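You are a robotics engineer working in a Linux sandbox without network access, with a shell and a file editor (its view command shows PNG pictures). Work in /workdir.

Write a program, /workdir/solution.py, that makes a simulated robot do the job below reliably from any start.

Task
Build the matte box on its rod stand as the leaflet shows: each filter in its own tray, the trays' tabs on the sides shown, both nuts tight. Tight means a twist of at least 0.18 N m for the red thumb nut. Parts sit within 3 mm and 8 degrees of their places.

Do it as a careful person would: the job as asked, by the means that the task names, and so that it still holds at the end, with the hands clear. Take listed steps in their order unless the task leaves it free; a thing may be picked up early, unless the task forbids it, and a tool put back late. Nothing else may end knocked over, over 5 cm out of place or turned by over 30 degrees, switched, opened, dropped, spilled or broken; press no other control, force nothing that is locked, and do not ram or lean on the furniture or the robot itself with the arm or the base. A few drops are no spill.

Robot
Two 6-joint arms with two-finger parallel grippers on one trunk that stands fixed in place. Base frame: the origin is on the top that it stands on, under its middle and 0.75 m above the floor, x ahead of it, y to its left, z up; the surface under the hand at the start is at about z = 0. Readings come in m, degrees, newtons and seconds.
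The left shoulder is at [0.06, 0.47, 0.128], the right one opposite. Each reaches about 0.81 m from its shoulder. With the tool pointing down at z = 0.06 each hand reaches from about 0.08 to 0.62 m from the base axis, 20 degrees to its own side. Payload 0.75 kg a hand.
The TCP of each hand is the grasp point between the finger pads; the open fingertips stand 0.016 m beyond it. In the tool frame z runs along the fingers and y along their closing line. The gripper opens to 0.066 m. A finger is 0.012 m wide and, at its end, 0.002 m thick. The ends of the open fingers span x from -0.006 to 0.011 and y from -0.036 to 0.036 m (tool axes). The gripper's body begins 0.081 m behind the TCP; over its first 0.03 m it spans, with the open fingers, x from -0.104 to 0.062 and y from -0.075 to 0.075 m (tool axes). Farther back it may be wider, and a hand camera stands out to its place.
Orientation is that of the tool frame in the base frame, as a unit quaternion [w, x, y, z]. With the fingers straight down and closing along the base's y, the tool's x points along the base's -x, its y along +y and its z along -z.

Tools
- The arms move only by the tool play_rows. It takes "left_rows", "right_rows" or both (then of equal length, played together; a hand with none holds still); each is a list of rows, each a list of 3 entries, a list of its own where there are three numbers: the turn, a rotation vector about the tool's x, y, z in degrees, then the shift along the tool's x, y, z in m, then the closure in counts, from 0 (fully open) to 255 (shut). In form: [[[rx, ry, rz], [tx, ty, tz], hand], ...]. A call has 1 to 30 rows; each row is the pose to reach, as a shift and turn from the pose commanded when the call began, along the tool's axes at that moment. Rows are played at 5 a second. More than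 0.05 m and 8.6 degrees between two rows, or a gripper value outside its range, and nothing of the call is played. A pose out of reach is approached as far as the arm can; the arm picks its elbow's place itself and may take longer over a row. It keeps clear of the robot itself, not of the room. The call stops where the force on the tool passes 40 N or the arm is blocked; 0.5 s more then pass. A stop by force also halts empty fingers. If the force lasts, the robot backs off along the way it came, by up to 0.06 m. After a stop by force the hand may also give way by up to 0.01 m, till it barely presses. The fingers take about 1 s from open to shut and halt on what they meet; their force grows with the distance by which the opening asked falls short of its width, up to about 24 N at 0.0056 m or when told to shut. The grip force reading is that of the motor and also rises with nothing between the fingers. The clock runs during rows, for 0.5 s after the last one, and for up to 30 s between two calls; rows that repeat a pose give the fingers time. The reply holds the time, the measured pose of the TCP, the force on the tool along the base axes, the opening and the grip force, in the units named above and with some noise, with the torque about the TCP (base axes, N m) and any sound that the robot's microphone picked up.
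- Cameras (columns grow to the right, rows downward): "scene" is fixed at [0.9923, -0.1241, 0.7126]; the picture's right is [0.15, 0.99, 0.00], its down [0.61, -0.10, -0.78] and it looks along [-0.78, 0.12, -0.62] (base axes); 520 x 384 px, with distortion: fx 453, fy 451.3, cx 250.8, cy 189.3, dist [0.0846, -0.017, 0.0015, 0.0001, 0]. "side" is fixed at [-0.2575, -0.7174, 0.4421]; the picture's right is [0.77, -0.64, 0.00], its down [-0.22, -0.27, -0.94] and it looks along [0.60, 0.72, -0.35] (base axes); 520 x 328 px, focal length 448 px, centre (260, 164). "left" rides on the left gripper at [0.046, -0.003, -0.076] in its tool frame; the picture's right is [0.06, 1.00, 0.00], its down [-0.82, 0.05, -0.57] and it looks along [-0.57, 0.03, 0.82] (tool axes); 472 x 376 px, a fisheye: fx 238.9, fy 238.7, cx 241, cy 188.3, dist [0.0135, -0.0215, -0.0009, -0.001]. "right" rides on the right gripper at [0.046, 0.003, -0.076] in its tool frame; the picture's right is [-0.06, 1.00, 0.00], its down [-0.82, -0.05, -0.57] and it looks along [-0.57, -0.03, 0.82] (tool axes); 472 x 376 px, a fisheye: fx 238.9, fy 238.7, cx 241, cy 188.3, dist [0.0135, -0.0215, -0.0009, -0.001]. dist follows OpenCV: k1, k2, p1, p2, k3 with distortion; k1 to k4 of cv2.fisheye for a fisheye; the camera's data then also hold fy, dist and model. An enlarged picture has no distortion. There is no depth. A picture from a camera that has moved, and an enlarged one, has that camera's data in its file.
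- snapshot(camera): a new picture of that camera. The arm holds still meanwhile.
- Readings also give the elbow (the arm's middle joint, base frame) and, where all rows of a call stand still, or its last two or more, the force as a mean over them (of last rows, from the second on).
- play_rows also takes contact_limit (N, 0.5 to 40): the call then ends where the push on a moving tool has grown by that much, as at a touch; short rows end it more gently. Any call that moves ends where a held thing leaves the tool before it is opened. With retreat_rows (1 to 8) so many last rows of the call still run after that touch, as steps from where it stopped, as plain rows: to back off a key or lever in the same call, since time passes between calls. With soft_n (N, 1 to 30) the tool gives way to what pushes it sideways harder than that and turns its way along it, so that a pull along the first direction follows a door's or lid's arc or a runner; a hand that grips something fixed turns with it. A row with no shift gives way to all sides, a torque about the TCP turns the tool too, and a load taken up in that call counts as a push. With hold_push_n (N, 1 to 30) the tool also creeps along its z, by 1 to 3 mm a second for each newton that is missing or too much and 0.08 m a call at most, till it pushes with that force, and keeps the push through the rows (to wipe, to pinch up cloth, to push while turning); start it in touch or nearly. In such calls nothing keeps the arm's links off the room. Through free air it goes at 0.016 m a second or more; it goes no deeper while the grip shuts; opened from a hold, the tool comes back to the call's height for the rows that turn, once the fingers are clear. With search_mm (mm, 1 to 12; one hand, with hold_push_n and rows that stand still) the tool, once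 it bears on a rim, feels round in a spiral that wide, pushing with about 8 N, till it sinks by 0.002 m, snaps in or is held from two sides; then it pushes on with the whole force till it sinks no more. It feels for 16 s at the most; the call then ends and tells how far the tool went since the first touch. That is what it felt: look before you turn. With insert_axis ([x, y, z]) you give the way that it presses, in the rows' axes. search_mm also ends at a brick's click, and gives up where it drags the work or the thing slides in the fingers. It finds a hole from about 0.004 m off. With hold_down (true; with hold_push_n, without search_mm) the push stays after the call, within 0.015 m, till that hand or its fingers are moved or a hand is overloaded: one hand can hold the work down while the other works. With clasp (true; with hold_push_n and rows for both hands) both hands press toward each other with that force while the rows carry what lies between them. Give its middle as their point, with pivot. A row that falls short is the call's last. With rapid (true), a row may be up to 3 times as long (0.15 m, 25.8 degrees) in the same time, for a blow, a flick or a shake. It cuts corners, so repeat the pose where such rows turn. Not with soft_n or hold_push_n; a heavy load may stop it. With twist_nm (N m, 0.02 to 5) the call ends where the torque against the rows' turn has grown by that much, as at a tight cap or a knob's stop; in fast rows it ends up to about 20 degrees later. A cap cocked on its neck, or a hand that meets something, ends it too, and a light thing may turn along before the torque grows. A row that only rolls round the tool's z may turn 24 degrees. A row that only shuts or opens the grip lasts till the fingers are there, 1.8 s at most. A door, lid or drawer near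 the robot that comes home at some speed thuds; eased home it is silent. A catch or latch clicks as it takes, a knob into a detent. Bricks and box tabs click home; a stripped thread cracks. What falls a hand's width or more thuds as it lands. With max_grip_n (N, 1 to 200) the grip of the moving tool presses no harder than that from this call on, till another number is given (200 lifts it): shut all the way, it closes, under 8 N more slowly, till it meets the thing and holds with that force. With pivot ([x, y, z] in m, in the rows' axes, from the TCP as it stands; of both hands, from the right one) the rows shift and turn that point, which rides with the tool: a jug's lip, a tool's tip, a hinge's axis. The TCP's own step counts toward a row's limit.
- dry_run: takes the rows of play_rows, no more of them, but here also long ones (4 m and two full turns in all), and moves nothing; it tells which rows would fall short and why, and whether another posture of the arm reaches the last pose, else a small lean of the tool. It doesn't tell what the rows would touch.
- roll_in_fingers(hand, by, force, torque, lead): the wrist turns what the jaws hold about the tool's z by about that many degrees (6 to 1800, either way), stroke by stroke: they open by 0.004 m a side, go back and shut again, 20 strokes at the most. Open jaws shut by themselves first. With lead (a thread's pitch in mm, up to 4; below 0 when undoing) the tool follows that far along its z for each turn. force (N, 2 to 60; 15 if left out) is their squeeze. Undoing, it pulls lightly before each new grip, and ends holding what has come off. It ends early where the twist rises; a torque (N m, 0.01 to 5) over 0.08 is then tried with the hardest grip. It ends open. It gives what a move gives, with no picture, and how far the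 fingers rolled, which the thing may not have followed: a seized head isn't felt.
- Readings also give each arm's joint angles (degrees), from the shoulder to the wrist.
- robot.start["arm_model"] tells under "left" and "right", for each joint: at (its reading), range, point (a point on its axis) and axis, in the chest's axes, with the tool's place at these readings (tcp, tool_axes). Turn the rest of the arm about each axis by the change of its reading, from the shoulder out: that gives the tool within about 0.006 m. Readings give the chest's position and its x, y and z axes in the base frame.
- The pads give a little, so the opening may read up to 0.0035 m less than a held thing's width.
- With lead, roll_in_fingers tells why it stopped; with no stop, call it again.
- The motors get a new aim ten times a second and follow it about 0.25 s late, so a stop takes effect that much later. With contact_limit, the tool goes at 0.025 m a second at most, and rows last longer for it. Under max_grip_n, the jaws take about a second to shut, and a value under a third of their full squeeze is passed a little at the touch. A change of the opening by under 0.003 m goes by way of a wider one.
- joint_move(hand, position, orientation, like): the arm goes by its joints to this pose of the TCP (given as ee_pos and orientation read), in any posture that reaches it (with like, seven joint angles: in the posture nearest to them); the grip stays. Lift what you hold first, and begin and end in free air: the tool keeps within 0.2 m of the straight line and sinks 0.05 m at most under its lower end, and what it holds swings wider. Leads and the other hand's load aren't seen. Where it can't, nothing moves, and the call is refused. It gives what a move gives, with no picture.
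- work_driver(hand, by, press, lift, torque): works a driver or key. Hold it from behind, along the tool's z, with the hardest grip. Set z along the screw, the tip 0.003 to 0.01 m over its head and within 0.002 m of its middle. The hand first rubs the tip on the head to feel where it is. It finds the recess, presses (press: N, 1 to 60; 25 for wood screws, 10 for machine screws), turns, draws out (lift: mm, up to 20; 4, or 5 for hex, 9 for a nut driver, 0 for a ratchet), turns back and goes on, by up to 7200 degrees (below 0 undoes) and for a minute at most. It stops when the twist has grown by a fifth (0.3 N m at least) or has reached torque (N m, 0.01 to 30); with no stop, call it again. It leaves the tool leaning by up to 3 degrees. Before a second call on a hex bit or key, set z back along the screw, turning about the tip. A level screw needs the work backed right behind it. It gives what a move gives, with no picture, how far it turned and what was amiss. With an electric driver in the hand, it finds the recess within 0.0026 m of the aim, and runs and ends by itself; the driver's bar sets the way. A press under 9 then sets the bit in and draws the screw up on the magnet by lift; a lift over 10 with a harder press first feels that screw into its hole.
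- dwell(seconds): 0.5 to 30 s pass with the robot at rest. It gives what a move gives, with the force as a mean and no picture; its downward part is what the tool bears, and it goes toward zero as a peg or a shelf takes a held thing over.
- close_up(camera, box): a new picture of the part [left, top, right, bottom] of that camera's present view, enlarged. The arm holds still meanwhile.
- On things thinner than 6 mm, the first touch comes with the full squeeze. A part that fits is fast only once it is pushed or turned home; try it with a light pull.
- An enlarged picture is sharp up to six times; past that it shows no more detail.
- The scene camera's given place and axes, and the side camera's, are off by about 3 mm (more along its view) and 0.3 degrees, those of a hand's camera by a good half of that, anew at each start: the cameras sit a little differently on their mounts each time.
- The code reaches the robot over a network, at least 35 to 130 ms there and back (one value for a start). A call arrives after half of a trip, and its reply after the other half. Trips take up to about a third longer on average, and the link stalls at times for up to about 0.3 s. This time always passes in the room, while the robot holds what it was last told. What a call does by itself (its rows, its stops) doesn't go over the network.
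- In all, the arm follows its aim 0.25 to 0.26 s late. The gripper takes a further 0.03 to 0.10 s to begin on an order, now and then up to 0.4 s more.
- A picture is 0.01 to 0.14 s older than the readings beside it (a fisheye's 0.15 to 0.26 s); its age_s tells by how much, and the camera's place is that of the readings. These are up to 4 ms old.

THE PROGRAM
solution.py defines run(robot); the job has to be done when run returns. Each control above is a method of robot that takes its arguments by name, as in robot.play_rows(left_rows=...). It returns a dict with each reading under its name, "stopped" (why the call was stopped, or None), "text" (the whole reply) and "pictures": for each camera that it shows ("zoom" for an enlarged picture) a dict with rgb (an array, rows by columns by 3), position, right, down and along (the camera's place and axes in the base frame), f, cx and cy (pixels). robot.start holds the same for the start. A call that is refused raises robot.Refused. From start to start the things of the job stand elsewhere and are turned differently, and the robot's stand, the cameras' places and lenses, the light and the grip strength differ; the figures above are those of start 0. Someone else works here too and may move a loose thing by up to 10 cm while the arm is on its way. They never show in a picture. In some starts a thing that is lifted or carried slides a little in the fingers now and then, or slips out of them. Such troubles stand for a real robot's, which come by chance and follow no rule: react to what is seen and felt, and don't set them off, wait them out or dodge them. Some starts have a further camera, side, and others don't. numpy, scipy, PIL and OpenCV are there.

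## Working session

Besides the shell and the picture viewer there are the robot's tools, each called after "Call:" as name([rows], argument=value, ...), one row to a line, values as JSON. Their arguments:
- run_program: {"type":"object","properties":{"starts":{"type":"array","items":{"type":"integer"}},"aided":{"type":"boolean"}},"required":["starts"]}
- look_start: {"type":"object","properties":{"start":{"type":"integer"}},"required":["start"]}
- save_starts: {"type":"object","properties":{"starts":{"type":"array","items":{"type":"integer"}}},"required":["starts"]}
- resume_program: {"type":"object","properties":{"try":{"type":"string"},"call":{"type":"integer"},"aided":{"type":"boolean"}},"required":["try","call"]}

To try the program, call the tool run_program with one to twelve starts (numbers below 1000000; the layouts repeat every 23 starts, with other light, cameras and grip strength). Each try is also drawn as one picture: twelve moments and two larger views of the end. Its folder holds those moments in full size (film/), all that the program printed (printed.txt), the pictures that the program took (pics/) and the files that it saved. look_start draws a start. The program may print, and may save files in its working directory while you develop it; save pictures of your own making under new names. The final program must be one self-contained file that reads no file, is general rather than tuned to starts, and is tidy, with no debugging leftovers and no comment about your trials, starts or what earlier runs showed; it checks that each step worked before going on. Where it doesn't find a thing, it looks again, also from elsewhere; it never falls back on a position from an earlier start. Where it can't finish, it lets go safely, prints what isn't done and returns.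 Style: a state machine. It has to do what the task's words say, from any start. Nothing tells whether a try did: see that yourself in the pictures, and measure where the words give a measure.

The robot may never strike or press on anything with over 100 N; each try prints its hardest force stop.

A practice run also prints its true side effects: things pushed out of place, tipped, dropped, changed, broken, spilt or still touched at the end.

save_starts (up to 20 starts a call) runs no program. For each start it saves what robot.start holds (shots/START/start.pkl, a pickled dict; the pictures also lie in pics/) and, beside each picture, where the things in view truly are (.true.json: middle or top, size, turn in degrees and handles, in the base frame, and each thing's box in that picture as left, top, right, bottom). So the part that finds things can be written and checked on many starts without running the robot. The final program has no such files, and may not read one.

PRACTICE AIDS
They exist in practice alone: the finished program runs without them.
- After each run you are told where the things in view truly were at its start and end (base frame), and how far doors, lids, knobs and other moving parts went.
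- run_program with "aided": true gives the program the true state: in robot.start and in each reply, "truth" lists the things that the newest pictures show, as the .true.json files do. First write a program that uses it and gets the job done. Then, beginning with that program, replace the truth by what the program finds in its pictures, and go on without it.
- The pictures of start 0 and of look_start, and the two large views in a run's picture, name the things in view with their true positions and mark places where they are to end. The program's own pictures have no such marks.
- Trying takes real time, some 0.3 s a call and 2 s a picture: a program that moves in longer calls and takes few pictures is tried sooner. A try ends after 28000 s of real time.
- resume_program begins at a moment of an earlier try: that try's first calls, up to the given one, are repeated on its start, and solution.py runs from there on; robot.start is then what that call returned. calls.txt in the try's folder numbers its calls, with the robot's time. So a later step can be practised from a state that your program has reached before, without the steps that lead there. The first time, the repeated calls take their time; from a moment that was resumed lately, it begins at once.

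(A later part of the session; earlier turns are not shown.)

```bash
cd /workdir && cat src/c_models.py src/d_vision.py
```

```text
# ---------------------------------------------------------------- the kit and the robot, in mm
# A part's frame has its origin under its middle, z up, and x toward the front of the finished matte box.
# The board's frame has its origin in the middle of its top, and x toward the leaflet.

SIDES = (-1, 1)


def rack(length, width, height, wall):
    return Shape([box(s * (width / 2 - wall), s * width / 2, -length / 2, length / 2, 0, height, bevel=0.5) for s in SIDES]
                 + [box(wall - width / 2, width / 2 - wall, s * (length / 2 - wall), s * length / 2, 0, height, bevel=0.5)
                    for s in SIDES])


def finger(s):
    def section(z, x0, x1, inner, outer):
        return [(x0, s * inner, z), (x1, s * inner, z), (x1, s * outer, z), (x0, s * outer, z)]

    tip, waist, root = section(16, -0.7, 9.2, -0.76, 0.3), section(-30, -16.2, 18.3, 3.25, 20.4), section(-60, -31, 22, 5, 27)
    return Shape([Piece(tip, waist), Piece(waist, root, drawn=False), rod(19, -50, 13, "y", s * 5, s * 27, 8, drawn=False),
                  box(-27, 22, s * 5, s * 27, -81, -60, drawn=False)])


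BOARD = Shape([box(-260, 260, -340, 340, -11, -1, bevel=2), box(-255, 255, -335, 335, -1, -0.2)], crispness=0.2)
LEAFLET = Shape([prism([(64.3, 0), (66.5, 0), (199, 264), (197, 265)], "y", -210, 210),
                 prism([(68, 0), (257, 0), (190, 245)], "y", -140, 140, drawn=False)])
TRAY_RACK, FILTER_RACK, FLAG_HOLDER = rack(124, 21.4, 20, 5), rack(112, 15.4, 20, 5), rack(49.6, 21.4, 16, 8)
FLAG_REST = Shape([box(-5, 5, -30, 30, 0, 39, bevel=0.8)])
STAND = Shape([box(-105, 105, -50, 50, 0, 10.7, bevel=2), box(-73, 31.7, -47.8, 47.8, 17.3, 40.1, bevel=2),
               box(-105, -85.6, -44.4, 44.4, 10.7, 39.4, bevel=2)]
              + [rod(-50, s * 28, 3, "z", 40.1, 60, 12) for s in SIDES]
              + [rod(s * 30, 28.6, 7.5, "x", -85.6, 55.3, 16) for s in SIDES])
HOUSING = Shape([box(-49, 8.6, -46, 46, 0, 6, bevel=0.2), box(8.6, 13.3, -62, 62, 0, 106, bore=(0, 59, 40), bevel=0.1),
                 box(13.3, 49, -62, 62, 0, 6, bevel=0.5)]
                + [box(13.3, 49, s * 57, s * 62, 6, 106, bevel=0.7) for s in SIDES]
                + [box(x, x + 2.5, s * 50, s * 57, 6, 106, bevel=0.7) for s in SIDES for x in (24.7, 38.6, 46.5)],
                ring(0, 59, 40, "x", 8.6, 48) + ring(0, 59, 40, "x", 13.3, 48)
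                + ring(-32, -28, 3.7, "z", 6, 12) + ring(-32, 28, 3.7, "z", 6, 12))
TRAY = Shape([box(-5, 5, -56, 56, 0, 5.4, bevel=1), box(-5, 5, 51, 78, 102, 130, bevel=1.3)]
             + [box(-5, 5, s * 51, s * 56, 5.4, 106, bevel=1) for s in SIDES]
             + [box(u * 2.7, u * 5, s * 46.3, s * 51, 5.4, 106, bevel=0.5) for s in SIDES for u in SIDES])
FILTER = Shape([box(-2, 2, -50, 50, 0, 100, bevel=0.4)])
HOOD = Shape([box(-32, -28.3, -56, 56, 0, 100, bevel=0.4),
              Piece([(-28.3, -46, 0), (-28.3, 46, 0), (-28.3, 46, 97.3), (-28.3, -46, 97.3)],
                    [(32, -78, 0), (32, 78, 0), (32, 78, 108), (32, -78, 108)]),
              box(-7.7, 11.4, -22, 22, 97, 122, bevel=1)],
             frame([(-0.45, -16.5, 122), (4.2, -16.5, 122), (4.2, 16.5, 122), (-0.45, 16.5, 122)])
             + frame([(-32, -43.5, 8), (-32, 43.5, 8), (-32, 43.5, 92), (-32, -43.5, 92)]))
FLAG_PLATE = [(-29, -22.5), (-3, -75), (45, -75), (45, 75), (-3, 75), (-29, 22.5)]
FLAG = Shape([box(-45, -29, -20, 20, 17, 40, bevel=1.3), box(-39, -35, -16, 16, 0, 17, bevel=0.5),
              Piece(*([(x, y, z + (x + 29) * 0.32) for x, y in FLAG_PLATE] for z in (22, 24.3)))])
NUT = Shape([cone((10.5, 0), (10.5, 4)), cone((12.3, 4), (13, 4.65)), cone((13, 4.65), (13, 13.35)), cone((13, 13.35), (12.3, 14))],
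            ring(0, 0, 4, "z", 14, 16) + ring(0, 0, 4, "z", 0, 16))

FINGERS = {s: finger(s) for s in SIDES}
HAND = Shape([box(-32, 22, -77, 77, -108, -81), box(22, 63, -16, 16, -104, -79), box(-38, 20, -32, 32, -200, -105),
              box(-108, -38, -28, 28, -148, -103)])
FOREARM = Shape([box(-30, 30, -38, 38, -20, 325)])
UPPER_ARM = Shape([box(-55, 45, -45, 45, -30, 335)])
ARM_BASE, ARM_BASE_GUARD = (Shape([rod(0, 0, 105 + more, "z", -128, more - 50, 12), rod(0, 0, 65 + more, "z", more - 50, more + 35, 12)])
                            for more in (0, 13))
POLE, POLE_GUARD = (Shape([rod(0, 0, 55 + more, "z", 0, 600, 12)]) for more in (0, 10))

# ---------------------------------------------------------------- seeing: solids fitted to pictures

class Link:
    """One rigid step of a chain of frames. With a spread (mm, degrees) a fit may correct it."""

    def __init__(self, T, spread=None):
        self.T = np.array(T)
        self.trust(spread)

    def trust(self, spread, about=np.eye(4)):
        """Takes the present value as the expected one, within this spread along the axes of a frame on it."""
        self.expected = self.T.copy()
        self.weight = None
        if spread is not None:
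            spread = np.r_[np.broadcast_to(spread[0], 3) * MM, np.broadcast_to(spread[1], 3) * DEG]
            root = adjoint(inv(about)) / spread[:, None]
            self.weight = root.T @ root
        return self


def chain_pose(chain):
    T = np.eye(4)
    for link in chain:
        T = T @ link.T
    return T


class Body:
    """A shape at the end of a chain of links. One that is not fitted only hides the others."""

    def __init__(self, shape, chain, fitted=True):
        self.shape, self.chain, self.fitted = shape, list(chain), fitted

    @property
    def T(self):
        return chain_pose(self.chain)


def camera_pose(data):
    u, _, vt = np.linalg.svd(np.c_[data["right"], data["down"], data["along"]])
    return pose(u @ vt, data["position"])


class Picture:
    """An image, its lens, the chain of links that ends at the camera, and the bodies that may show in it."""

    def __init__(self, data, chain, bodies=()):
        self.data, self.rgb = data, np.asarray(data["rgb"])
        self.image = cv2.GaussianBlur(self.rgb.astype(np.float32), (0, 0), 0.8)
        self.size = np.array(self.rgb.shape[1::-1])
        self.focal = np.array([data["f"], data.get("fy") or data["f"]], float)
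        self.centre = np.array([data["cx"], data["cy"]], float) - 0.5
        self.model, self.dist = data.get("model"), data.get("dist")
        self.chain, self.bodies = list(chain), list(bodies)
        self.free = self.clear = np.ones(self.rgb.shape[:2], bool)
        self.maps = {}

    @property
    def T(self):
        return chain_pose(self.chain)

    def lens(self, p):
        """Pixels of points given in the camera's frame."""
        if self.model == "fisheye":
            r = np.hypot(p[..., 0], p[..., 1]) + 1e-12
            angle = np.minimum(np.arctan2(r, p[..., 2]), 1.5)
            a2, k = angle * angle, self.dist
            xy = p[..., :2] * (angle * (1 + a2 * (k[0] + a2 * (k[1] + a2 * (k[2] + a2 * k[3])))) / r)[..., None]
        else:
            xy = p[..., :2] / np.maximum(p[..., 2:], 1e-3)
            if self.dist is not None:
                k1, k2, p1, p2, k3 = self.dist
                x, y = xy[..., 0], xy[..., 1]
                r2 = np.minimum(x * x + y * y, 1.5)
                gain = 1 + r2 * (k1 + r2 * (k2 + r2 * k3))
                xy = np.stack([x * gain + 2 * p1 * x * y + p2 * (r2 + 2 * x * x),
                               y * gain + p1 * (r2 + 2 * y * y) + 2 * p2 * x * y], -1)
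        return xy * self.focal + self.centre

    def pixels(self, points):
        return self.lens(apply(inv(self.T), points))

    def rays(self, pixels):
        """Directions in the base frame through these pixels."""
        xy = ((np.asarray(pixels, float).reshape(-1, 1, 2)) - self.centre) / self.focal
        if self.model == "fisheye":
            xy = cv2.fisheye.undistortPoints(xy, np.eye(3), np.asarray(self.dist, float))
        elif self.dist is not None:
            xy = cv2.undistortPoints(xy, np.eye(3), np.asarray(self.dist, float))
        return unit(np.c_[xy.reshape(-1, 2), np.ones(len(xy))]) @ self.T[:3, :3].T

    def inside(self, uv, margin=2):
        ok = ((uv >= margin) & (uv <= self.size - 1 - margin)).all(-1)
        if self.model == "fisheye":
            ok &= np.linalg.norm((uv - self.centre) / self.focal, axis=-1) < 0.97
        return ok

    def hidden(self, points, skip=None):
        """Which of these points (base frame) lie behind one of the bodies."""
        hidden, eye = np.zeros(len(points), bool), self.T[:3, 3]
        for body in self.bodies:
            if body.shape is not skip and not hidden.all():
                back = inv(body.T)
                hidden[~hidden] = body.shape.blocks(apply(back, points[~hidden]), apply(back, eye))
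        return hidden

    def orientation_maps(self, tolerance):
        """For eight directions, how clear an edge across that direction lies within the tolerance (px)."""
        if tolerance not in self.maps:
            soft = cv2.GaussianBlur(self.image, (0, 0), 0.7)
            gx, gy = (cv2.Sobel(soft, cv2.CV_32F, dx, 1 - dx, scale=1 / 8) for dx in (1, 0))
            xx, yy, xy = (gx * gx).mean(2), (gy * gy).mean(2), (gx * gy).mean(2)
            strength = np.sqrt(np.hypot(xx - yy, 2 * xy))
            strength = self.clear * strength ** 2 / (strength ** 2 + 3.0 ** 2)
            angle = 0.5 * np.arctan2(2 * xy, xx - yy)
            disc = cv2.getStructuringElement(cv2.MORPH_ELLIPSE, (2 * (tolerance // 2) + 1,) * 2)
            maps = []
            for k in range(8):
                response = cv2.dilate(strength * np.cos(angle - k * np.pi / 8) ** 16, disc)
                maps.append(cv2.GaussianBlur(response, (0, 0), tolerance / 2.5))
            maps = np.array(maps)
            self.maps[tolerance] = maps - 0.7 * maps.mean(0)
        return self.maps[tolerance]


class Marks:
    """Points on the edges of one body that a picture should show."""

    def __init__(self, picture, body, spacing, margin=2):
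        self.picture, self.body = picture, body
        e = body.shape.edges
        to_camera = inv(picture.T) @ body.T
        eye = inv(to_camera)[:3, 3]
        view = unit(eye - (e["a"] + e["b"]) / 2)
        face1, face2 = (e["n1"] * view).sum(1), (e["n2"] * view).sum(1)
        outline = (face1 * face2 < 0) & (e["kind"] != FLAT)
        shown = np.where(e["kind"] == ROUND, outline, (e["kind"] == FLAT) | (np.maximum(face1, face2) > 0))
        depth = np.maximum(np.linalg.norm(eye - (e["a"] + e["b"]) / 2, axis=1), 0.05)
        length = np.linalg.norm(np.cross(e["b"] - e["a"], view), axis=1) / depth * picture.focal[0]
        total = np.floor(np.cumsum(np.where(shown, np.minimum(length / spacing, 200), 0)) + 0.5).astype(int)
        counts = np.diff(np.r_[0, total])
        index = np.repeat(np.arange(len(counts)), counts)
        part = (np.arange(len(index)) - np.repeat(total - counts, counts) + 0.5) / counts[index]
        points = e["a"][index] + part[:, None] * (e["b"] - e["a"])[index]
        seen = apply(to_camera, points)
        keep = picture.inside(picture.lens(seen), margin) & (seen[:, 2] > 0.02)
        probes = apply(body.T, points[keep] + 0.15 * MM * e["free"][index[keep]])
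        keep[keep] = ~picture.hidden(probes, None if body.shape is BOARD else BOARD)
        index, points = index[keep], points[keep]
        self.index, self.part, self.outline = index, part[keep], outline[index]
        self.weights = np.where(self.outline, 1.0, 0.4)
        self.shares = body.shape.crispness * self.weights / np.hypot(1, counts[index] * spacing / 150)
        self.tangents = unit(e["b"] - e["a"])[index]
        self.outward = unit(np.cross(self.tangents, eye - points))
        self.outward *= np.where((self.outward * e["free"][index]).sum(1) < 0, -1, 1)[:, None]
        rounded = np.where(self.outline[:, None], self.outward, e["free"][index])
        self.points = points + e["bevel"][index, None] * (rounded - (e["n1"] + e["n2"])[index])

    def __len__(self):
        return len(self.points)

    def project(self, T=None):
        """Pixels of the marks and the edges' normals there, pointing out of the body."""
        T = inv(self.picture.T) @ (self.body.T if T is None else T)
        uv = self.picture.lens(apply(T, self.points))
        along = unit(self.picture.lens(apply(T, self.points + 0.2 * MM * self.tangents)) - uv)
        out = self.picture.lens(apply(T, self.points + 0.2 * MM * self.outward)) - uv
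        normal = along[:, ::-1] * (1, -1)
        return uv, normal * np.where((normal * out).sum(1) < 0, -1, 1)[:, None]

    def scan(self, reach):
        """Reads the picture across each mark and keeps the clearness and the place of the steps found."""
        self.origin, self.normal = self.project()
        steps = np.arange(-reach - 2, reach + 3, dtype=np.float32)
        line = self.origin[:, None] + steps[None, :, None] * self.normal[:, None]
        along = self.normal[:, None, ::-1] * (1, -1)
        profile = sum(cv2.remap(self.picture.image, (line + s * along).astype(np.float32), None, cv2.INTER_LINEAR,
                                borderMode=cv2.BORDER_REPLICATE) for s in (-3, -1, 1, 3)) / 4
        slope = np.sqrt((((profile[:, 2:] - profile[:, :-2]) / 2) ** 2).mean(2))
        left, mid, right = slope[:, :-2], slope[:, 1:-1], slope[:, 2:]
        peak = (mid >= left) & (mid > right) & (mid > 1.0) & self.picture.inside(line[:, 2:-2], 1)
        self.places = steps[2:-2] + np.where(peak, 0.5 * (left - right) / np.minimum(left - 2 * mid + right, -1e-6), 0)
        self.clearness = np.where(peak, mid ** 2 / (mid ** 2 + 3.5 ** 2) * (1 + mid / 40), 0)

    def match(self, width):
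        """For each mark, how far (px) the likely step lies from its present place, and how sure that is."""
        uv = self.picture.pixels(apply(self.body.T, self.points))
        offsets = self.places - ((uv - self.origin) * self.normal).sum(1)[:, None]
        odds = self.clearness * np.exp(-0.5 * (offsets / width) ** 2)
        best = odds.argmax(1)[:, None]
        top = np.take_along_axis(odds, best, 1)[:, 0]
        return np.take_along_axis(offsets, best, 1)[:, 0], top / (odds.sum(1) + 0.15)

    def jacobian(self, columns, size):
        """How each mark moves along its normal (px) with the twists of the links."""
        camera = self.picture.T
        points = apply(self.body.T, self.points)
        seen = apply(inv(camera), points)
        uv = self.picture.lens(seen)
        slope = np.stack([((self.picture.lens(seen + 1e-6 * axis) - uv) * self.normal).sum(1) for axis in np.eye(3)], 1)
        slope = slope @ camera[:3, :3].T / 1e-6
        J = np.zeros((len(points), size))
        for chain, sign in ((self.body.chain, 1), (self.picture.chain, -1)):
            T = np.eye(4)
            for link in chain:
                T = T @ link.T
                if link in columns:
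                    k = columns[link]
                    J[:, k:k + 3] += sign * slope @ T[:3, :3]
                    J[:, k + 3:k + 6] += sign * np.cross(points - T[:3, 3], slope) @ T[:3, :3]
        return J


def marks_of(pictures, spacing, margin=2):
    found = [Marks(p, body, spacing, margin) for p in pictures for body in p.bodies if body.fitted]
    return [m for m in found if len(m)]


class Fit:
    """Corrects the free links so that the bodies' edges lie on the steps in the pictures."""

    def __init__(self, pictures, widths=(6, 3, 1.5, 1), spacing=8):
        links = [link for p in pictures for chain in [p.chain] + [b.chain for b in p.bodies if b.fitted]
                 for link in chain if link.weight is not None]
        self.columns = {link: 6 * k for k, link in enumerate(dict.fromkeys(links))}
        for width in widths:
            self.marks = marks_of(pictures, spacing)
            for m in self.marks:
                m.scan(int(3 * width) + 1)
            for narrowing in (1.0, 0.85, 0.7):
                self.step(max(width * narrowing, 0.9))

    def step(self, width):
        size = 6 * len(self.columns)
        H, g = np.zeros((size, size)), np.zeros(size)
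        for link, k in self.columns.items():
            H[k:k + 6, k:k + 6] = link.weight
            g[k:k + 6] = link.weight @ to_twist(inv(link.T) @ link.expected)
        for m in self.marks:
            offset, sure = m.match(width)
            J = m.jacobian(self.columns, size)
            w = sure * m.shares / (1.0 + 0.5 * width) ** 2
            H += J.T @ (w[:, None] * J)
            g += J.T @ (w * offset)
        self.covariance = np.linalg.inv(H)
        delta = self.covariance @ g
        for link, k in self.columns.items():
            link.T = link.T @ from_twist(delta[k:k + 6])

    def marks_beyond(self, link):
        return [m for m in self.marks if link is None or link in m.body.chain]

    def support(self, link=None, width=1.2):
        """The share of the outlines that lies on a step, and the number of marks that this rests on."""
        hits = [(np.abs(offset) < width)[m.outline] & (sure > 0.25)[m.outline]
                for m in self.marks_beyond(link) for offset, sure in [m.match(width)]]
        hits = np.concatenate(hits) if hits else np.zeros(0)
        return hits.sum() / max(len(hits), 1), len(hits)

    def merit(self, link=None, width=1.0):
        """How well the marks, or those of the bodies beyond a link, lie on steps: from 0 to 1."""
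        hits, total = 0.0, 3.0
        for m in self.marks_beyond(link):
            offset, sure = m.match(width)
            hits += (np.minimum(2 * sure, 1) * np.exp(-0.5 * (offset / (0.9 * width)) ** 2)) @ m.shares
            total += m.shares.sum()
        return hits / total

    def doubts(self, link):
        """Twists of 1 mm along which the link is least well known."""
        k = self.columns[link]
        covariance = self.covariance[k:k + 6, k:k + 6]
        ways = np.linalg.eigh(covariance[:3, :3])[1].T[::-1]
        return [covariance[:, :3] @ way / (way @ covariance[:3, :3] @ way) * MM for way in ways]

    def spread(self, link):
        """The standard deviations of a link's twist (mm, degrees)."""
        k = self.columns[link]
        return np.sqrt(np.diag(self.covariance)[k:k + 6]) / np.r_[[MM] * 3, [DEG] * 3]


def best_fit(pictures, link, starts, widths, spacing, shakes=(), enough=1.0):
    """Fits from several poses of a link, then from poses so many mm off the best, and keeps the best."""
    links = [link for p in pictures for chain in [p.chain] + [b.chain for b in p.bodies] for link in chain
             if link.weight is not None]
    judged = None if any(link in p.chain for p in pictures) else link
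    best = (-1.0, None, [link.T for link in links])

    def attempt(T, values, widths):
        for other, value in zip(links, values):
            other.T = value
        link.T = T
        fit = Fit(pictures, widths, spacing)
        return max(best, (fit.merit(judged, widths[-1] ** 0.5), fit, [link.T for link in links]), key=lambda result: result[0])

    first = best[2]
    for T in starts:
        best = attempt(T, first, widths) if best[0] < enough else best
    for size, k, sign in product(shakes, (0, 1), SIDES):
        if best[0] < enough and link in best[1].columns:
            T = best[2][links.index(link)]
            best = attempt(T @ from_twist(sign * size * best[1].doubts(link)[k]), best[2], widths[-3:])
    for other, value in zip(links, best[2]):
        other.T = value
    return best[1]


def direction_bins(normal):
    return np.round(np.arctan2(normal[..., 1], normal[..., 0]) / (np.pi / 8)).astype(int) % 8


def aim_camera(picture, link, degrees, rolls=(0,), tolerance=4):
    """Turns a link about its camera so that the bodies beyond that link fall on the picture's edges."""
    reach = int(picture.focal[0] * degrees * DEG) + 1
    marks = [m for m in marks_of([picture], 9, -reach // 2) if link not in m.body.chain]
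    if not marks:
        return 0.0
    points = np.vstack([apply(inv(picture.T) @ m.body.T, m.points) for m in marks])
    bins = direction_bins(np.vstack([m.project()[1] for m in marks]))
    weights = np.concatenate([m.weights for m in marks])
    maps = picture.orientation_maps(tolerance)
    view = unit(unit(points).mean(0))
    across = unit(np.cross(view, (1, 0, 0)))
    axes = np.array([across, np.cross(view, across), view])
    step = 0.75 * tolerance / picture.focal[0] * (view[2] if picture.model is None else 1.0)
    grid = np.arange(-int(degrees * DEG / step), int(degrees * DEG / step) + 1) * step
    best = (-np.inf, None)
    for roll in rolls:
        turns = np.stack(np.meshgrid(grid, grid, [roll * DEG]), -1).reshape(-1, 3)
        rolled = points @ rotvec_matrix(view * roll * DEG).T
        uv = picture.lens(rolled)
        flow = np.array([(picture.lens(rolled + 1e-4 * np.cross(a, rolled)) - uv) / 1e-4 for a in axes[:2]])
        moved = (uv + np.tensordot(turns[:, :2], flow, 1) + 0.5).astype(np.int32)
        u, v = moved[..., 0], moved[..., 1]
        ok = (u >= 0) & (v >= 0) & (u < picture.size[0]) & (v < picture.size[1])
        scores = (maps[bins, v * ok, u * ok] * ok) @ weights / weights.sum()
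        if scores.max() > best[0]:
            best = (scores.max(), turns[scores.argmax()])
    swing = rotvec_matrix(best[1][:2] @ axes[:2]) @ rotvec_matrix(view * best[1][2])
    after = chain_pose(picture.chain[picture.chain.index(link) + 1:])
    link.T = link.T @ after @ pose(swing.T) @ inv(after)
    return best[0]


def search(pictures, link, poses, tile, step, tolerance):
    """Slides the bodies beyond a link over a square tile round each pose; gives (score, pose), the best first."""
    ticks = np.arange(-int(tile / 2 / step), int(tile / 2 / step) + 1) * step
    grid = np.array(list(product(ticks, ticks)))
    maps = [(p.orientation_maps(tolerance) - 0.08) * p.free for p in pictures]
    found = []
    for link.T in poses:
        total, count = np.zeros(len(grid)), 10.0
        for picture, scores in zip(pictures, maps):
            for body in picture.bodies:
                m = Marks(picture, body, 1.5 * tolerance) if body.fitted and link in body.chain else ()
                if len(m):
                    uv, normal = m.project()
                    flow = np.array([picture.pixels(apply(body.T, m.points) + MM * way) - uv for way in np.eye(3)[:2]]) / MM
                    moved = np.clip(uv + np.tensordot(grid, flow, 1) + 0.5, 0, picture.size - 1).astype(np.int32)
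                    total += scores[direction_bins(normal), moved[..., 1], moved[..., 0]] @ m.weights
                    count += m.weights.sum()
        found.append((total.max() / np.sqrt(count), shift(*grid[total.argmax()]) @ link.T))
    return sorted(found, key=lambda item: -item[0])


def distinct(found, shape, distance, most):
    """The best poses of a shape at which it is that far from where it is at the others."""
    poses = []
    for _, T in found:
        if all(cdist(apply(T, shape.points), apply(other, shape.points)).min(1).max() > distance for other in poses):
            poses.append(T)
        if len(poses) == most:
            break
    return poses
```

```bash
cd /workdir && cat src/g_world.py; sed -n 1,110p src/h_plan.py; cat dev/t_re.py
```

```text
# ---------------------------------------------------------------- the world: things, free ways and looks

DOWN = np.diag([-1.0, 1.0, -1.0])
UNKNOWN = Shape([box(-340, 160, -450, 450, -400, 140)])


class Thing:
    """A shape that lies on the board, sits in a part or rides on a hand. A firm one is known well enough to steer by."""

    def __init__(self, name, shape, T=None, firm=False):
        self.name, self.shape, self.firm = name, shape, firm
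        self.link, self.parent, self.grip = None if T is None else Link(T), None, None
        self.last_seen, self.misses = None, []

    @property
    def holder(self):
        return self.parent if isinstance(self.parent, Arm) else None

    @property
    def strayed(self):
        return self.last_seen is not None

    @property
    def chain(self):
        return (self.parent.chain if self.parent else []) + [self.link]

    @property
    def T(self):
        return self.parent.T @ self.link.T if self.parent else self.link.T

    @property
    def middle(self):
        return apply(self.T, self.shape.middle)

    def put(self, T, parent=None):
        self.link, self.parent = Link(inv(parent.T) @ T if parent else T), parent

    def lose(self):
        self.last_seen, self.link, self.parent, self.firm = self.middle, None, None, False


def on_board(x, y, degrees=-90):
    return shift(x * MM, y * MM, 0) @ turn("z", degrees)


def ground(points, rim=0.0):
    """The height of the board or the table under these points."""
    return np.where((np.abs(points[..., :2]) < BOARD.high[:2] + rim).all(-1), 0.0, TABLE)


class Obstacles:
    def __init__(self, solids):
        self.shapes = [shape for shape, _ in solids]
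        self.backs = [inv(T) for _, T in solids]
        self.middles = np.array([apply(T, shape.middle) for shape, T in solids])
        self.radii = np.array([shape.radius for shape in self.shapes])

    def clearance(self, solids, enough=0.03, floor=TABLE):
        for shape, T in solids:
            enough = min(enough, apply(T, shape.points)[:, 2].min() - floor)
            middle = apply(T, shape.middle)
            for k in np.flatnonzero(np.linalg.norm(self.middles - middle, axis=1) - self.radii < shape.radius + enough):
                other, inside = self.shapes[k], apply(self.backs[k], middle)
                if np.linalg.norm(inside - np.clip(inside, other.low, other.high)) < shape.radius + enough:
                    enough = clearance(shape, other, self.backs[k] @ T, enough)
        return enough


class World(Driver):
    """Knows where things are, keeps the arms clear of them, and looks at them."""

    def __init__(self, robot):
        super().__init__(robot)
        self.board = Thing("board", BOARD, np.eye(4), True)
        self.stand = Thing("rod stand", STAND, on_board(-110, -5), True)
        self.leaflet = Thing("leaflet", LEAFLET, np.eye(4), True)
        self.blue = Thing("blue tray", TRAY, on_board(-160, 150), True)
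        self.yellow = Thing("yellow tray", TRAY, on_board(-160, 208, 90), True)
        self.orange = Thing("orange filter", FILTER, on_board(-160, 262), True)
        self.grey = Thing("grey filter", FILTER, on_board(-160, 312), True)
        self.housing, self.hood, self.flag = Thing("housing", HOUSING), Thing("hood", HOOD), Thing("flag", FLAG)
        self.nuts = [Thing("first nut", NUT), Thing("second nut", NUT)]
        self.racks = {thing: Thing("rack", TRAY_RACK if thing.shape is TRAY else FILTER_RACK, thing.T, True)
                      for thing in (self.blue, self.yellow, self.orange, self.grey)}
        self.everything = [self.board, self.stand, self.leaflet, self.blue, self.yellow, self.orange, self.grey,
                           self.housing, self.hood, self.flag, *self.nuts, *self.racks.values(),
                           Thing("flag holder", FLAG_HOLDER, on_board(10, -235.2), True),
                           Thing("flag rest", FLAG_REST, on_board(10, -295.4), True)]

    @property
    def things(self):
        return [thing for thing in self.everything if thing.link is not None]

    @property
    def trunk(self):
        return [(ARM_BASE, arm.base @ shift(*arm.kin.shoulder)) for arm in self.arms] + [(POLE, self.left.base)]

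    def other(self, arm):
        return self.right if arm is self.left else self.left

    def held(self, arm):
        return next((thing for thing in self.everything if thing.holder is arm), None)

    # ---- free ways

    def obstacles(self, arm, without=(), alone=False, more=()):
        other = self.other(arm)
        solids = [(t.shape, t.T) for t in self.things if t.holder is not arm and t not in without and not (alone and t.holder)]
        solids += [(POLE_GUARD if shape is POLE else ARM_BASE_GUARD, T) for shape, T in self.trunk]
        if any(thing.link is None and thing.last_seen is None for thing in (self.housing, self.hood)):
            solids.append((UNKNOWN, np.eye(4)))
        return Obstacles(solids + list(more) + ([] if alone else other.parts(other.now, other.width)))

    def moving(self, arm, q, width=None, load=True):
        """What moves with the hand, but for the upper arm."""
        solids = arm.parts(q, arm.width if width is None else width)[:4]
        return solids + [(t.shape, solids[2][1] @ t.link.T) for t in self.things if load and t.holder is arm]

    def between(self, arm, a, b, step=(0.012, 5)):
        distance, angle = gap(arm.model(a), arm.model(b))
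        n = 1 + int(max(distance / step[0], angle / step[1], np.abs(b - a).max() / DEG / step[1]))
        return [a + (b - a) * k / n for k in range(1, n + 1)]

    def route(self, arm, goal, margin=0.025, widening=0.25):
        """The corners of a free way from the present posture to another, or None. Its margin is less near its ends."""
        obstacles, ends = self.obstacles(arm), [arm.now, goal]
        places = np.array([arm.model(q)[:3, 3] for q in ends])
        room = np.array([obstacles.clearance(self.moving(arm, q)) for q in ends]) - 3 * MM

        def free(q):
            need = min(margin, (room + widening * np.linalg.norm(places - arm.model(q)[:3, 3], axis=1)).min())
            return arm.kin.ease(q) > -3 and obstacles.clearance(self.moving(arm, q), need + MM) >= need

        nodes, known, random = list(ends), {}, np.random.default_rng(1)
        for attempt in range(6):
            while True:
                costs = np.linalg.norm((np.array(nodes)[:, None] - np.array(nodes)) * (1, 1, 1, 0.5, 0.5, 0.2), axis=2) + 0.05
                for (i, j), is_free in known.items():
                    costs[i, j] = costs[j, i] = costs[i, j] if is_free else 0
                before = dijkstra(costs, indices=0, return_predecessors=True)[1]
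                if before[1] < 0:
                    break
                way = [1]
                while way[0]:
                    way.insert(0, before[way[0]])
                for i, j in zip(way, way[1:]):
                    if (i, j) not in known:
                        known[i, j] = known[j, i] = all(free(q) for q in random.permutation(self.between(arm, nodes[i], nodes[j])))
                    if not known[i, j]:
                        break
                else:
                    return [nodes[k] for k in way[1:]]
            poses = [shift(0, 0, 0.04 * (attempt + 1)) @ arm.model(q) for q in ends]
            poses += [arm.model(q) @ shift(0, 0, -0.04 * (attempt + 1)) for q in ends]
            for _ in range(10):
                T = arm.model(ends[0] + (ends[1] - ends[0]) * random.choice([0, 0, 1, 1, random.random()]))
                inward = unit((apply(arm.base, arm.kin.shoulder) - T[:3, 3]) * (1, 1, 0))
                way = UP * random.uniform(0.03, 0.2) + inward * random.uniform(0, 0.1) + random.normal(0, 0.02 * attempt, 3)
                poses.append(shift(*way) @ T)
            nodes += [q for q in (arm.posture_for(T, exact=False) for T in poses) if q is not None and free(q)]
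        return self.route(arm, goal, 0.015, 0.03) if widening > 0.1 else None

    def travel(self, arm, goal, pace=1.0):
        """Goes to a posture by a free way; tells whether it got there."""
        corners = self.route(arm, goal)
        if corners is None:
            return False
        if arm.drift > 8:
            self.anchor(arm)
        arm.bias = np.zeros(6)
        path = [q for a, b in zip([arm.now] + corners, corners) for q in self.between(arm, a, b, (0.035 * pace, 7 * pace))]
        done = self.follow(arm, path)
        return bool(done and gap(arm.T, arm.pose_at(goal))[0] < 0.02)

    def slide(self, arm, T, step=0.01, **options):
        """Moves the tool along a straight line."""
        here = arm.T
        distance, angle = gap(here, T)
        n = 1 + int(max(distance / step, angle / 4))
        path = [arm.posture_for(blend(here, T, k / n)) for k in range(1, n + 1)]
        return all(q is not None for q in path) and self.follow(arm, path, exact=True, **options)

    def park(self, arm):
        """Folds the arm back over its own base."""
        side = np.sign(arm.kin.shoulder[1])
        postures = [np.array([side * waist, -35, 100, 0, 100, 0]) * DEG for waist in (10, 45, 80)]
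        if min(np.abs(q - arm.now).max() for q in postures) < 5 * DEG:
            return True
        obstacles = self.obstacles(arm)
        return any(obstacles.clearance(self.moving(arm, q)) > 0.02 and self.travel(arm, q) for q in postures)

    def visit(self, arm, goal):
        """Travels; the other arm makes way if need be."""
        other = self.other(arm)
        if goal is None:
            return False
        crowded = Obstacles(other.parts(other.now, other.width)).clearance(self.moving(arm, goal), 0.06, -1) < 0.055
        if self.held(other) is None and (crowded or self.route(arm, goal) is None):
            self.park(other)
        return self.travel(arm, goal)

    # ---- looks

    def view_posture(self, arm, point, wishes, seen=None, but=None, avoid=()):
        """The first posture from which the camera sees a point. A wish is (heading, dip, distance, roll)."""
        other = self.other(arm)
        busy = self.held(other) is not None
        obstacles = self.obstacles(arm, alone=not busy, more=avoid)
        solids = [(t.shape, t.T) for t in self.things if t not in (self.board, but)] + other.parts(other.now, other.width) * busy
        best = (0.3, None)
        for azimuth, dip, distance, roll in wishes:
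            sight = turn("z", azimuth) @ turn("y", dip)
            R = (sight @ turn("x", roll) @ turn("y", -70))[:3, :3] @ DOWN
            eye = point - distance * sight[:3, 0]
            q = arm.posture_for(pose(R, eye - R @ arm.mount.T[:3, 3]), exact=False)
            if arm.kin.ease(q) < 4:
                continue
            shown = np.ones(1 if seen is None else len(seen), bool)
            for shape, T in solids if seen is not None else ():
                shown &= ~shape.blocks(apply(inv(T), seen), apply(inv(T), eye))
            if shown.mean() > best[0] and obstacles.clearance(self.moving(arm, q, OPEN)) >= 0.025:
                best = (shown.mean(), q)
                if shown.mean() > 0.8:
                    break
        return best[1]

    def bodies(self, fitted):
        bodies = [Body(t.shape, t.chain, t.firm or t in fitted) for t in self.things]
        for arm in self.arms:
            bodies += [Body(shape, [arm.tool, Link(inv(arm.model(arm.q)) @ T)], False) for shape, T in arm.parts(arm.q, arm.width)]
        bodies += [Body(shape, [Link(T)], False) for shape, T in self.trunk]
        return bodies

    def picture(self, arm, data, fitted=()):
        arm.read(arm.now, camera_pose(data) @ inv(arm.given_mount), 1.0)
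        picture = Picture(data, [arm.tool, arm.mount], self.bodies(fitted))
        picture.arm, picture.tool = arm, arm.tool
        return picture

    def snapshot(self, arm, fitted=()):
        return self.picture(arm, self.call("snapshot", camera=arm.name)["pictures"][arm.name], fitted)

    def close_up(self, arm, points, fitted=()):
        """An enlarged picture of the region of these points, or None if they lie outside the view."""
        view = Picture(arm.lens, [Link(arm.tool.T), arm.mount])
        uv = view.pixels(points)
        uv = uv[view.inside(uv, 0)]
        if not len(uv):
            return None
        half = np.clip(np.ptp(uv, axis=0).max() / 2 + 6, 38, view.size.min() / 2 - 2)
        u, v = np.clip((uv.min(0) + uv.max(0)) / 2, half + 1, view.size - half - 1)
        reply = self.call("close_up", camera=arm.name, box=[int(u - half), int(v - half), int(u + half), int(v + half)])
        return self.picture(arm, reply["pictures"]["zoom"], fitted)

    def learn(self, fit):
        """Keeps what a fit tells of the hands' true poses."""
        for arm in self.arms:
            if arm.tool in fit.columns:
                spread = fit.spread(arm.tool)
                arm.last_fix = (arm.q, arm.tool.T, spread)
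                if spread[:3].max() < 2.5 and spread[3:].max() < 0.5:
                    k, axes = fit.columns[arm.tool], np.kron(np.eye(2), arm.tool.T[:3, :3])
                    covariance = axes @ fit.covariance[k:k + 6, k:k + 6] @ axes.T + np.diag(np.r_[[1.2] * 3, [0.25] * 3] * UNITS) ** 2
                    apart = [fix for fix in arm.fixes if np.abs(fix[0] - arm.q).max() > 4 * DEG]
                    arm.fixes = apart[-30:] + [(arm.q, arm.tool.T, np.linalg.inv(covariance))]
        calibrate(self.arms)

    def orient(self, arm):
        """Takes a picture and finds the hand's true pose from the firm things in it."""
        picture, tool, rough = self.snapshot(arm), arm.tool, arm.spread[1] > 0.9
        fit = None if rough else Fit([picture], (4, 2.5, 1.5, 1), 7)
        if rough or fit.merit() < 0.55:
            starts = [tool.T] * (not rough)
            for degrees, tolerance in ((8, 6), (3, 3)) if rough else ((2, 3),):
                tool.T = tool.expected
                aim_camera(picture, tool, degrees, np.arange(-(degrees // 3), degrees // 3 + 1) * 3, tolerance)
                starts.append(tool.T)
            fit = best_fit([picture], tool, starts, (6, 4, 2.5, 1.5, 1), 7, shakes=(12, 6) if rough else ())
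        picture.sure = fit.merit() > (0.55 if rough else 0.42)
        note("orient", picture, fit)
        if picture.sure:
            self.learn(fit)
        else:
            tool.T = tool.expected
        return picture

    def fit_mount(self, arm):
        """Finds how the camera sits on the hand from the fingers in its picture."""
        arm.mount.trust(((1.4, 1.4, 2.5), 0.2))
        picture = Picture(arm.lens, [arm.mount], [Body(FINGERS[s], [Link(shift(0, s * arm.width / 2, 0))]) for s in SIDES])
        marks, maps = marks_of([picture], 3), picture.orientation_maps(4)
        points = np.vstack([apply(inv(arm.mount.T) @ m.body.T, m.points[m.outline]) for m in marks])
        bins = direction_bins(np.vstack([m.project()[1][m.outline] for m in marks]))
        shifts = np.array(list(product(range(-5, 6), range(-5, 6), (-4, 0, 4)))) * MM
        u, v = np.round(picture.lens(points - shifts[:, None])).astype(int).transpose(2, 0, 1)
        arm.mount.T = arm.mount.T @ shift(*shifts[maps[bins, v, u].sum(1).argmax()])
        Fit([picture], (3, 2, 1, 1), 3)
        arm.mount.trust(None)

    def find_board(self):
        """The likely places of the robot in the board's frame, from the fixed cameras; the best first."""
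        place, cameras = Link(np.eye(4)), [name for name in ("scene", "side") if name in self.robot.start["pictures"]]
        bodies = [Body(t.shape, [place, t.link], t.firm) for t in self.things]
        for arm in self.arms:
            bodies += [Body(shape, [Link(inv(arm.base) @ T)], False) for shape, T in arm.parts(arm.now, arm.width)]
        shots = [self.call("snapshot", camera=name)["pictures"][name] for name in cameras]
        pictures = [Picture(data, [Link(camera_pose(data))], bodies) for data in shots]
        poses = [shift(x, y, -TABLE) @ turn("z", a) for x in (0.33, 0.48) for y in (-0.15, 0, 0.15) for a in range(-16, 17, 4)]
        guesses = []
        for T in distinct(search(pictures, place, poses, 0.16, 0.005, 4), BOARD, 0.045, 3):
            place.T = T
            place.trust(((20, 20, 1), (0.1, 0.1, 3)))
            guesses.append((Fit(pictures, (4, 2.5, 1.5)).support(width=1.8)[0], inv(place.T)))
        return [T for _, T in sorted(guesses, key=lambda guess: -guess[0])]

    def rebase(self, base):
        for arm in self.arms:
            arm.base, arm.offsets, arm.fixes, arm.last_fix = base, np.zeros(6), [], None
            arm.doubt = np.diag(np.r_[np.array([8, 8, 1, 0.1, 0.1, 0.5]) * UNITS, JOINT_SPREAD] ** 2)
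            arm.renew()


# ---------------------------------------------------------------- grips, and choosing among them

PINCH = np.array([4.2, 0.0, 13.0]) * MM
BACK_OFF = 0.04
LAST_WAY = 0.022
RISE = 0.035
AMPLE = 11.5
PITCH = 1.0 * MM


class Grip:
    """A way to hold a thing (mm, degrees). Leaning above zero puts the camera under the wrist."""

    tilt = np.eye(4)

    def __init__(self, point, closing, leaning, thickness, opening, cost=0.0, toward=-UP):
        y = unit(closing)
        self.way = turn(y, -leaning)[:3, :3] @ toward
        R = np.c_[np.cross(y, self.way), y, self.way]
        self.T = pose(R, np.array(point) * MM - R @ PINCH)
        self.thickness, self.opening, self.leaning, self.cost = thickness * MM, opening * MM, leaning, cost
        self.release = self.thickness + 9 * MM

    def backed(self, distance=BACK_OFF):
        return shift(*-distance * self.way) @ self.T

    def solids(self, T, back=0.0):
        T = T @ self.backed(back)
        return [(FINGERS[s], T @ shift(0, s * self.opening / 2, 0)) for s in SIDES] + [(HAND, T)]


class Scoop(Grip):
    """A way to come to a grip on a filter that lies with its x up: one finger goes under it and tilts it by an angle."""

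    def __init__(self, grip, degrees):
        self.way, self.opening, pinch = grip.way, OPEN, apply(grip.T, PINCH)
        hinge = pinch + self.way * ((FILTER.points - pinch) @ self.way).max()
        self.tilt = pivoted(hinge, turn(np.cross((1, 0, 0), self.way), degrees))
        while FILTER.distance([pinch - 0.013 * self.way])[0] < 0:
            pinch = pinch - 0.5 * MM * self.way
        tips = apply(self.tilt @ grip.T, [(PINCH[0], s * OPEN / 2, FINGERS[s].high[2]) for s in SIDES])
        self.T = shift(-8 * MM) @ shift(*pinch - tips[tips[:, 0].argmin()]) @ self.tilt @ grip.T

    def backed(self, distance=BACK_OFF):
        return shift(0.6 * max(distance - LAST_WAY, 0)) @ super().backed(distance)


def both_ways(point, axis, leanings, thickness, opening, cost=0.0, best=0):
    return [Grip(point, s * np.eye(3)["xy".index(axis)], a, thickness, opening, cost + 0.08 * abs(a - best))
            for s in SIDES for a in leanings]


def clear_of(shape, grips):
    """Those grips at which the open hand gets to the shape without touching it."""
    alone = Obstacles([(shape, shift(0, 0, 1))])
    return [grip for grip in grips if all(alone.clearance(grip.solids(shift(0, 0, 1), back)) > 0 for back in (0, 0.01, 0.02))]


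def nut_grips(leaning):
    point, cost = (0, 0, 8.5 if abs(leaning) < 120 else 5.5), min(0.08 * abs(leaning - 20), 5)
    return [Grip(point, turn("z", a)[:3, 0], leaning, 26, opening, cost + (opening < 40)) for a in range(0, 360, 15) for opening in (46, 35)]


LEANINGS = (0, 12, -12, 24, -24, 36, -36, 48, -48)
GRIPS = {
    HOUSING: [Grip((11, s * 35, 88), (u, 0, 0), -s * u * a, 4.7, 34, 0.08 * a) for s in SIDES for u in SIDES for a in range(0, 49, 12)],
    TRAY: both_ways((0, 64.5, 115), "y", LEANINGS + (58, -58), 27, 46, best=-30),
    FILTER: both_ways((0, 0, 78), "x", LEANINGS, 4, 24),
    HOOD: both_ways((1.9, 0, 109.5), "y", LEANINGS, 44, 64) + both_ways((1.9, 0, 111.5), "x", LEANINGS, 19, 38, 1),
    FLAG: clear_of(FLAG, both_ways((-38, 0, 24), "y", LEANINGS, 40, 60) + both_ways((-38, 0, 29), "y", LEANINGS, 40, 60, 2)
                   + both_ways((-37, 0, 32), "x", LEANINGS, 16, 32, 4)),
}
NUT_GRIPS = [nut_grips(leaning) for leaning in (15, -15, 25, -25, 35, -35, 45, -45, 55, 0, 70, -70, 90, -90, 110, -110, 138, -138)]
CORNER_GRIPS = [Grip((0, s * 34, 76), (u, 0, 0), s * u * a, 4, 24, 0.02 * a)
                for s in SIDES for u in SIDES for a in (45, 60, 75, 88)]
PINCHES = {
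    HOUSING: [((x, 0, 3), "z", 6) for x in (-36, 36)] + [((36, s * 56, z), "y", 8.5) for s in SIDES for z in (50, 92)]
             + [((11, s * 35, 92), "x", 4.7) for s in SIDES],
    TRAY: [((0, 64.5, 116), "y", 27), ((0, 67, 116), "z", 28), ((0, 64.5, 116), "x", 10)]
          + [((0, s * 51.2, z), "y", 9.7) for s in SIDES for z in (30, 75)] + [((0, y, 2.7), "z", 5.4) for y in (-25, 25)],
    HOOD: [((1.9, 0, 113), "y", 44), ((1.9, 0, 113), "x", 19)],
    FLAG: [((-38, 0, 27), "y", 40), ((-37, 0, 32), "x", 16), ((-37, 0, 7), "y", 32), ((-37, 0, 7), "x", 4)],
}
SHOVES = [Grip((-62, 0, 4 + 0.09 * abs(a)), (0, s, 0), s * a, 0, 42, 0.05 * abs(a)) for s in SIDES for a in (0, 10, -10, -20, -30)]


@cache
def spare_grips(shape):
    """Grips from all sides, for a thing that doesn't stand as it should."""
    if shape is FILTER:
        return CORNER_GRIPS
    grips = []
    for (point, axis, thickness), s, leaning in product(PINCHES[shape], SIDES, range(-165, 181, 15)):
        closing, toward = s * np.eye(3)["xyz".index(axis)], np.eye(3)[0] if axis == "z" else -UP
        back = turn(closing, -leaning)[:3, :3] @ toward * 2
        grips.append(Grip(point - back, closing, leaning, thickness, thickness + 18, 2, toward))
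    return clear_of(shape, grips)


@cache
def leave_room(grip, other):
    """Whether two hands can have these grips on one thing at once."""
    return all(Obstacles(grip.solids(shift(0, 0, 1), a)).clearance(other.solids(shift(0, 0, 1), b)) > 0.01
               for a, b in ((0, 0), (0, BACK_OFF), (BACK_OFF, 0)))


class Stop:
    """A pose at which an arm takes a thing up or lets it go, and how far it rises straight from there."""
exec(open('/workdir/dev/b.py').read())
n,s,first,last=map(int,sys.argv[1:5]); d='/workdir/runs/%03d_start%d'%(n,s)
class R: start=pickle.load(open(f'/workdir/shots/{s}/start.pkl','rb')); n=0; truth={}
W=w=Builder(R()); w.state=State.FIT; SAVE=False
def log(*a): print(*[np.round(x,2) if isinstance(x,(np.ndarray,float,np.floating)) else x for x in a])
calls=[(int(l.split()[0]),l.split()[-1]) for l in open(d+'/calls.txt') if l[0].isdigit() or l.strip()[:1].isdigit()]
fs=sorted(glob.glob(d+'/pics/*.png')); zs=[k for k,f in enumerate(fs) if f.endswith('zoom.png')]; zc=[c for c,t in calls if t=='close_up']
looks=[]
for k,c in zip(zs,zc):
    if first<=c<=last:
        if k-1 in zs: looks[-1]['z'].append(load(fs[k]))
        else:
            m=2 if dict(calls)[c-2]=='snapshot' else 1
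            looks.append(dict(c=c,w=[(fs[j].split('_')[-1][:-4],load(fs[j])) for j in range(k-m,k)],z=[load(fs[k])]))
for a in w.arms: w.fit_mount(a)
b=truth(s)['matte box kit board']['centre']; w.rebase(inv(shift(b[0],b[1],0.011)))
seats=seats_of(w); w.hood.last_seen=w.flag.last_seen=np.zeros(3)
for seat in seats[:6]:
    seat.thing.put(seat.T@(eval(sys.argv[5]) if seat.thing is w.housing else np.eye(4)),seat.host); seat.thing.firm=True
seat=seats[6]; w.orange.link=None
def place(arm,data):
    T=camera_pose(data)@inv(arm.given_mount); arm.read(arm.kin.inverse(T),T,1.0)
def snap(arm,fitted=()): return w.picture(arm,dict(cur['w'])[arm.name],fitted)
def close(arm,points,fitted=()):
    P=dict(cur['w'])[arm.name]['position']
    for k,z in enumerate(cur['z']):
        if np.linalg.norm(np.subtract(z['position'],P))<0.01: return w.picture(arm,cur['z'].pop(k),fitted)
w.snapshot,w.close_up=snap,close
for cur in looks[:2]*2:
    for nm,data in cur['w']: a=getattr(w,nm); place(a,data); a.renew(); p=w.orient(a); print(nm,p.quality,end=' ')
arm=w.right; arm.width=0.003; w.left.width=OPEN
place(arm,dict(looks[1]['w'])['right']); w.orange.put(seat.above(seat.entry+0.003),arm); seat.turn_to(w.orange.T)
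g=min(GRIPS[FILTER],key=lambda g:gap(inv(w.orange.link.T),g.T)[1]); print(g.leaning,gap(inv(w.orange.link.T),g.T)); w.orange.link.T=inv(g.T)
pickle.dump(0,open('/dev/null','wb')); allp=[]
for k,cur in enumerate(looks):
    for nm,data in cur['w']: place(getattr(w,nm),data)
    eyes=[getattr(w,nm) for nm,_ in cur['w']]; R.n=cur['c']; k0=len(SHOTS)
    def keep(p,tag,save=True):
        SHOTS.append(p)
        if p.model is None: allp.append(cv2.resize(overlay(p,1.0,label=str(cur['c'])),(370,370),interpolation=cv2.INTER_AREA))
    if k<len(looks)-1:
        print('   before',(seat.offset(seat.entry).ravel()/MM).round(1))
        w.measure(eyes,w.orange,HELD,seat.mates,seat.host); print('   AFTER',(seat.offset(seat.entry).ravel()/MM).round(1),'link',tw(g.T@w.orange.link.T).round(1))
    else:
        arm.width=0.013; w.eyes=eyes; w.todo=[seat]; w.orange.put(seat.above(seat.drop))
        try: print(w.on_check())
        except Setback as e: print(e)
sheet(allp[int(os.environ.get('A',4)):][:16],cols=4)
```

```bash
cd /workdir && timeout 500 python3 dev/t_re.py 35 56 536 590 "turn('z',-1.5)" 2>&1 | cut -c1-220 | tail -50; grep -n "class Seat" -A62 src/h_plan.py
```

```text
right (0.58, 368) left (0.7, 248) right (0.55, 405) left (0.7, 251) right (0.57, 366) left (0.7, 247) right (0.55, 404) left (0.7, 250) 24 (np.float64(0.004779132945635485), np.float64(1.4817280117672458))
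   before [ -5.1 -13.1  20.2  -5.1 -13.2  23.3]
   measure orange filter #538 pics 0-5 r0.66/349 l0.69/310 merit 0.84>0.89 moved [ 0.1  1.   0.7 -0.  -0.1 -0.1] sd 0.21 0.06 host [-1.3  0.3  0.   0.   0.5 -1.1] 
   AFTER [ -5.1 -11.9  21.   -5.8 -11.9  22.4] link [ 0.1  1.   0.7 -0.  -0.1 -0.1]
   before [ 1.1 -0.5  1.   0.9 -0.5  1.5]
   measure orange filter #545 pics 6-11 r0.68/378 l0.71/274 merit 0.84>0.89 moved [-0.  -0.3  0.3 -0.   0.   0.1] sd 0.20 0.06 host [-1.4 -0.2 -0.1  0.1  0.4 -0.6] 
   AFTER [ 2.9  0.   1.3  1.2 -0.   1.5] link [ 0.1  0.8  1.  -0.1 -0.  -0. ]
   before [ 0.4  0.8 -5.5 -0.3  0.8 -6.1]
   measure orange filter #556 pics 12-15 r0.67/381 l0.67/270 merit 0.85>0.86 moved [ 0.4 -0.2 -0.6  0.  -0.3  0.1] sd 0.29 0.11 host [-2.1  0.4 -0.   0.   0.4 -0.7] 
   AFTER [ 2.9  0.5 -6.   0.9  0.5 -6.5] link [ 0.4  0.5  0.4 -0.  -0.3  0.1]
   before [ 0.4 -0.3  4.1  1.  -0.3  3.9]
   measure orange filter #563 pics 16-21 r0.67/363 l0.69/276 merit 0.85>0.89 moved [-0.2  0.3  0.   0.1  0.2 -0.1] sd 0.22 0.06 host [-2.2  0.3  0.1 -0.1  0.5 -1.8] 
   AFTER [ 3.1 -0.8  4.2  0.4 -0.8  4.2] link [ 0.2  0.8  0.4  0.1 -0.1  0. ]
   before [ 1.  -0.6 -5.1  0.7 -0.6 -5.6]
   measure orange filter #573 pics 22-26 r0.68/373 l0.69/272 merit 0.84>0.88 moved [-0.4  0.2 -0.   0.1  0.3 -0.2] sd 0.24 0.08 host [-0.9 -0.1 -0.   0.   0.5 -0.5] 
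   AFTER [ 0.7 -0.2 -5.2 -0.1 -0.2 -5.5] link [-0.2  1.   0.4  0.2  0.1 -0.2]
   measure orange filter #585 pics 27-32 r0.62/406 l0.67/264 merit 0.78>0.86 moved [ 2.6 -0.3  1.2 -0.7 -1.6 -0.4] sd 0.20 0.13 host [ 0.3 -0.  -0.5 -0.  -0.5  1.2] 
   check orange filter [ 2.24 -0.32  1.78  3.03 -0.33  0.58] (-113.4 -23.7 52.2 h84 l0.4) 
the orange filter isn't in its guides
176:class Seat:
177-    """Where a part belongs on its host (mm): its place there, the height at which it meets its guides, the points of
178-    it that meet them first, the play there, the side to come from, and the height at which it is let go."""
179-
180-    def __init__(self, thing, host, place, entry, mates, play, aside=(0, 0), drop=0, degrees=0):
181-        self.thing, self.host, self.local = thing, host, shift(*np.array(place) * MM) @ turn("z", degrees)
182-        self.entry, self.mates, self.play, self.aside, self.drop = (np.array(v) * MM for v in (entry, mates, play, aside, drop))
183-        self.loose = 6 * MM * (thing.shape is NUT)
184-
185-    def above(self, height, beside=(0, 0)):
186-        return self.host.T @ shift(*beside, height) @ self.local
187-
188-    @property
189-    def T(self):
190-        return self.above(0.0)
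191-
192-    def turn_to(self, T):
193-        """Takes the heading of this pose, for a part that may sit either way round."""
194-        if self.thing.shape in (NUT, FILTER):
195-            degrees = heading(inv(self.T) @ T)
196-            self.local = self.local @ turn("z", degrees if self.thing.shape is NUT else 180 * round(degrees / 180))
197-
198-    def offset(self, height=0.0, beside=(0, 0)):
199-        """How far the mating points are from where they should be at this height, along the part's axes."""
200-        return apply(inv(self.above(height, beside)) @ self.thing.T, self.mates) - self.mates
201-
202-    @property
203-    def height(self):
204-        return self.offset()[:, 2].max()
205-
206-    @property
207-    def engaged(self):
208-        """Whether the part is in its guides."""
209-        return (np.abs(self.offset()[:, :2]) < self.play + 2 * MM).all() and self.height < self.entry - 1.5 * MM
210-
211-
212-class Swing:
213-    """The longest free stroke, clockwise from one heading to another, that an arm with this lean can give a nut."""
214-
215-    def __init__(self, world, seat, arm, leaning):
216-        self.seat, self.arm, self.height = seat, arm, 0.0
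217-        self.grip, self.first, self.last = Grip((0, 0, 9), (1, 0, 0), leaning, 26, 35), 0, 0
218-        obstacles, postures = world.obstacles(arm, [seat.thing], alone=True), []
219-        for degrees in range(0, 360, 5):
220-            q = arm.posture_for(self.tool(degrees), exact=False)
221-            parts = arm.parts(q, self.grip.opening) if arm.kin.ease(q) > 3 else None
222-            free = parts and obstacles.clearance(parts[:2], 0.003) > 0.002 and obstacles.clearance(parts[2:4], 0.006) > 0.005
223-            postures.append(q if free else None)
224-        run = 0
225-        for k in range(144):
226-            q, before = postures[k % 72], postures[(k - 1) % 72]
227-            run = run + 5 if q is not None and before is not None and np.abs(q - before).max() < 14 * DEG else 0
228-            if run > self.first - self.last:
229-                self.first, self.last = 5 * k, 5 * k - run
230-        self.height, self.span = max(seat.height, 0.0), self.first - self.last
231-        self.at = self.middle = (self.first + self.last) / 2
232-
233-    def tool(self, degrees):
234-        return self.seat.above(self.height) @ turn("z", degrees) @ self.grip.T
235-
236-    def arc(self, a, b, step=7.5):
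237-        headings = np.linspace(a, b, 2 + int(0.999 * abs(b - a) / step))[1:]
238-        return [self.arm.posture_for(self.tool(degrees)) for degrees in headings]
```

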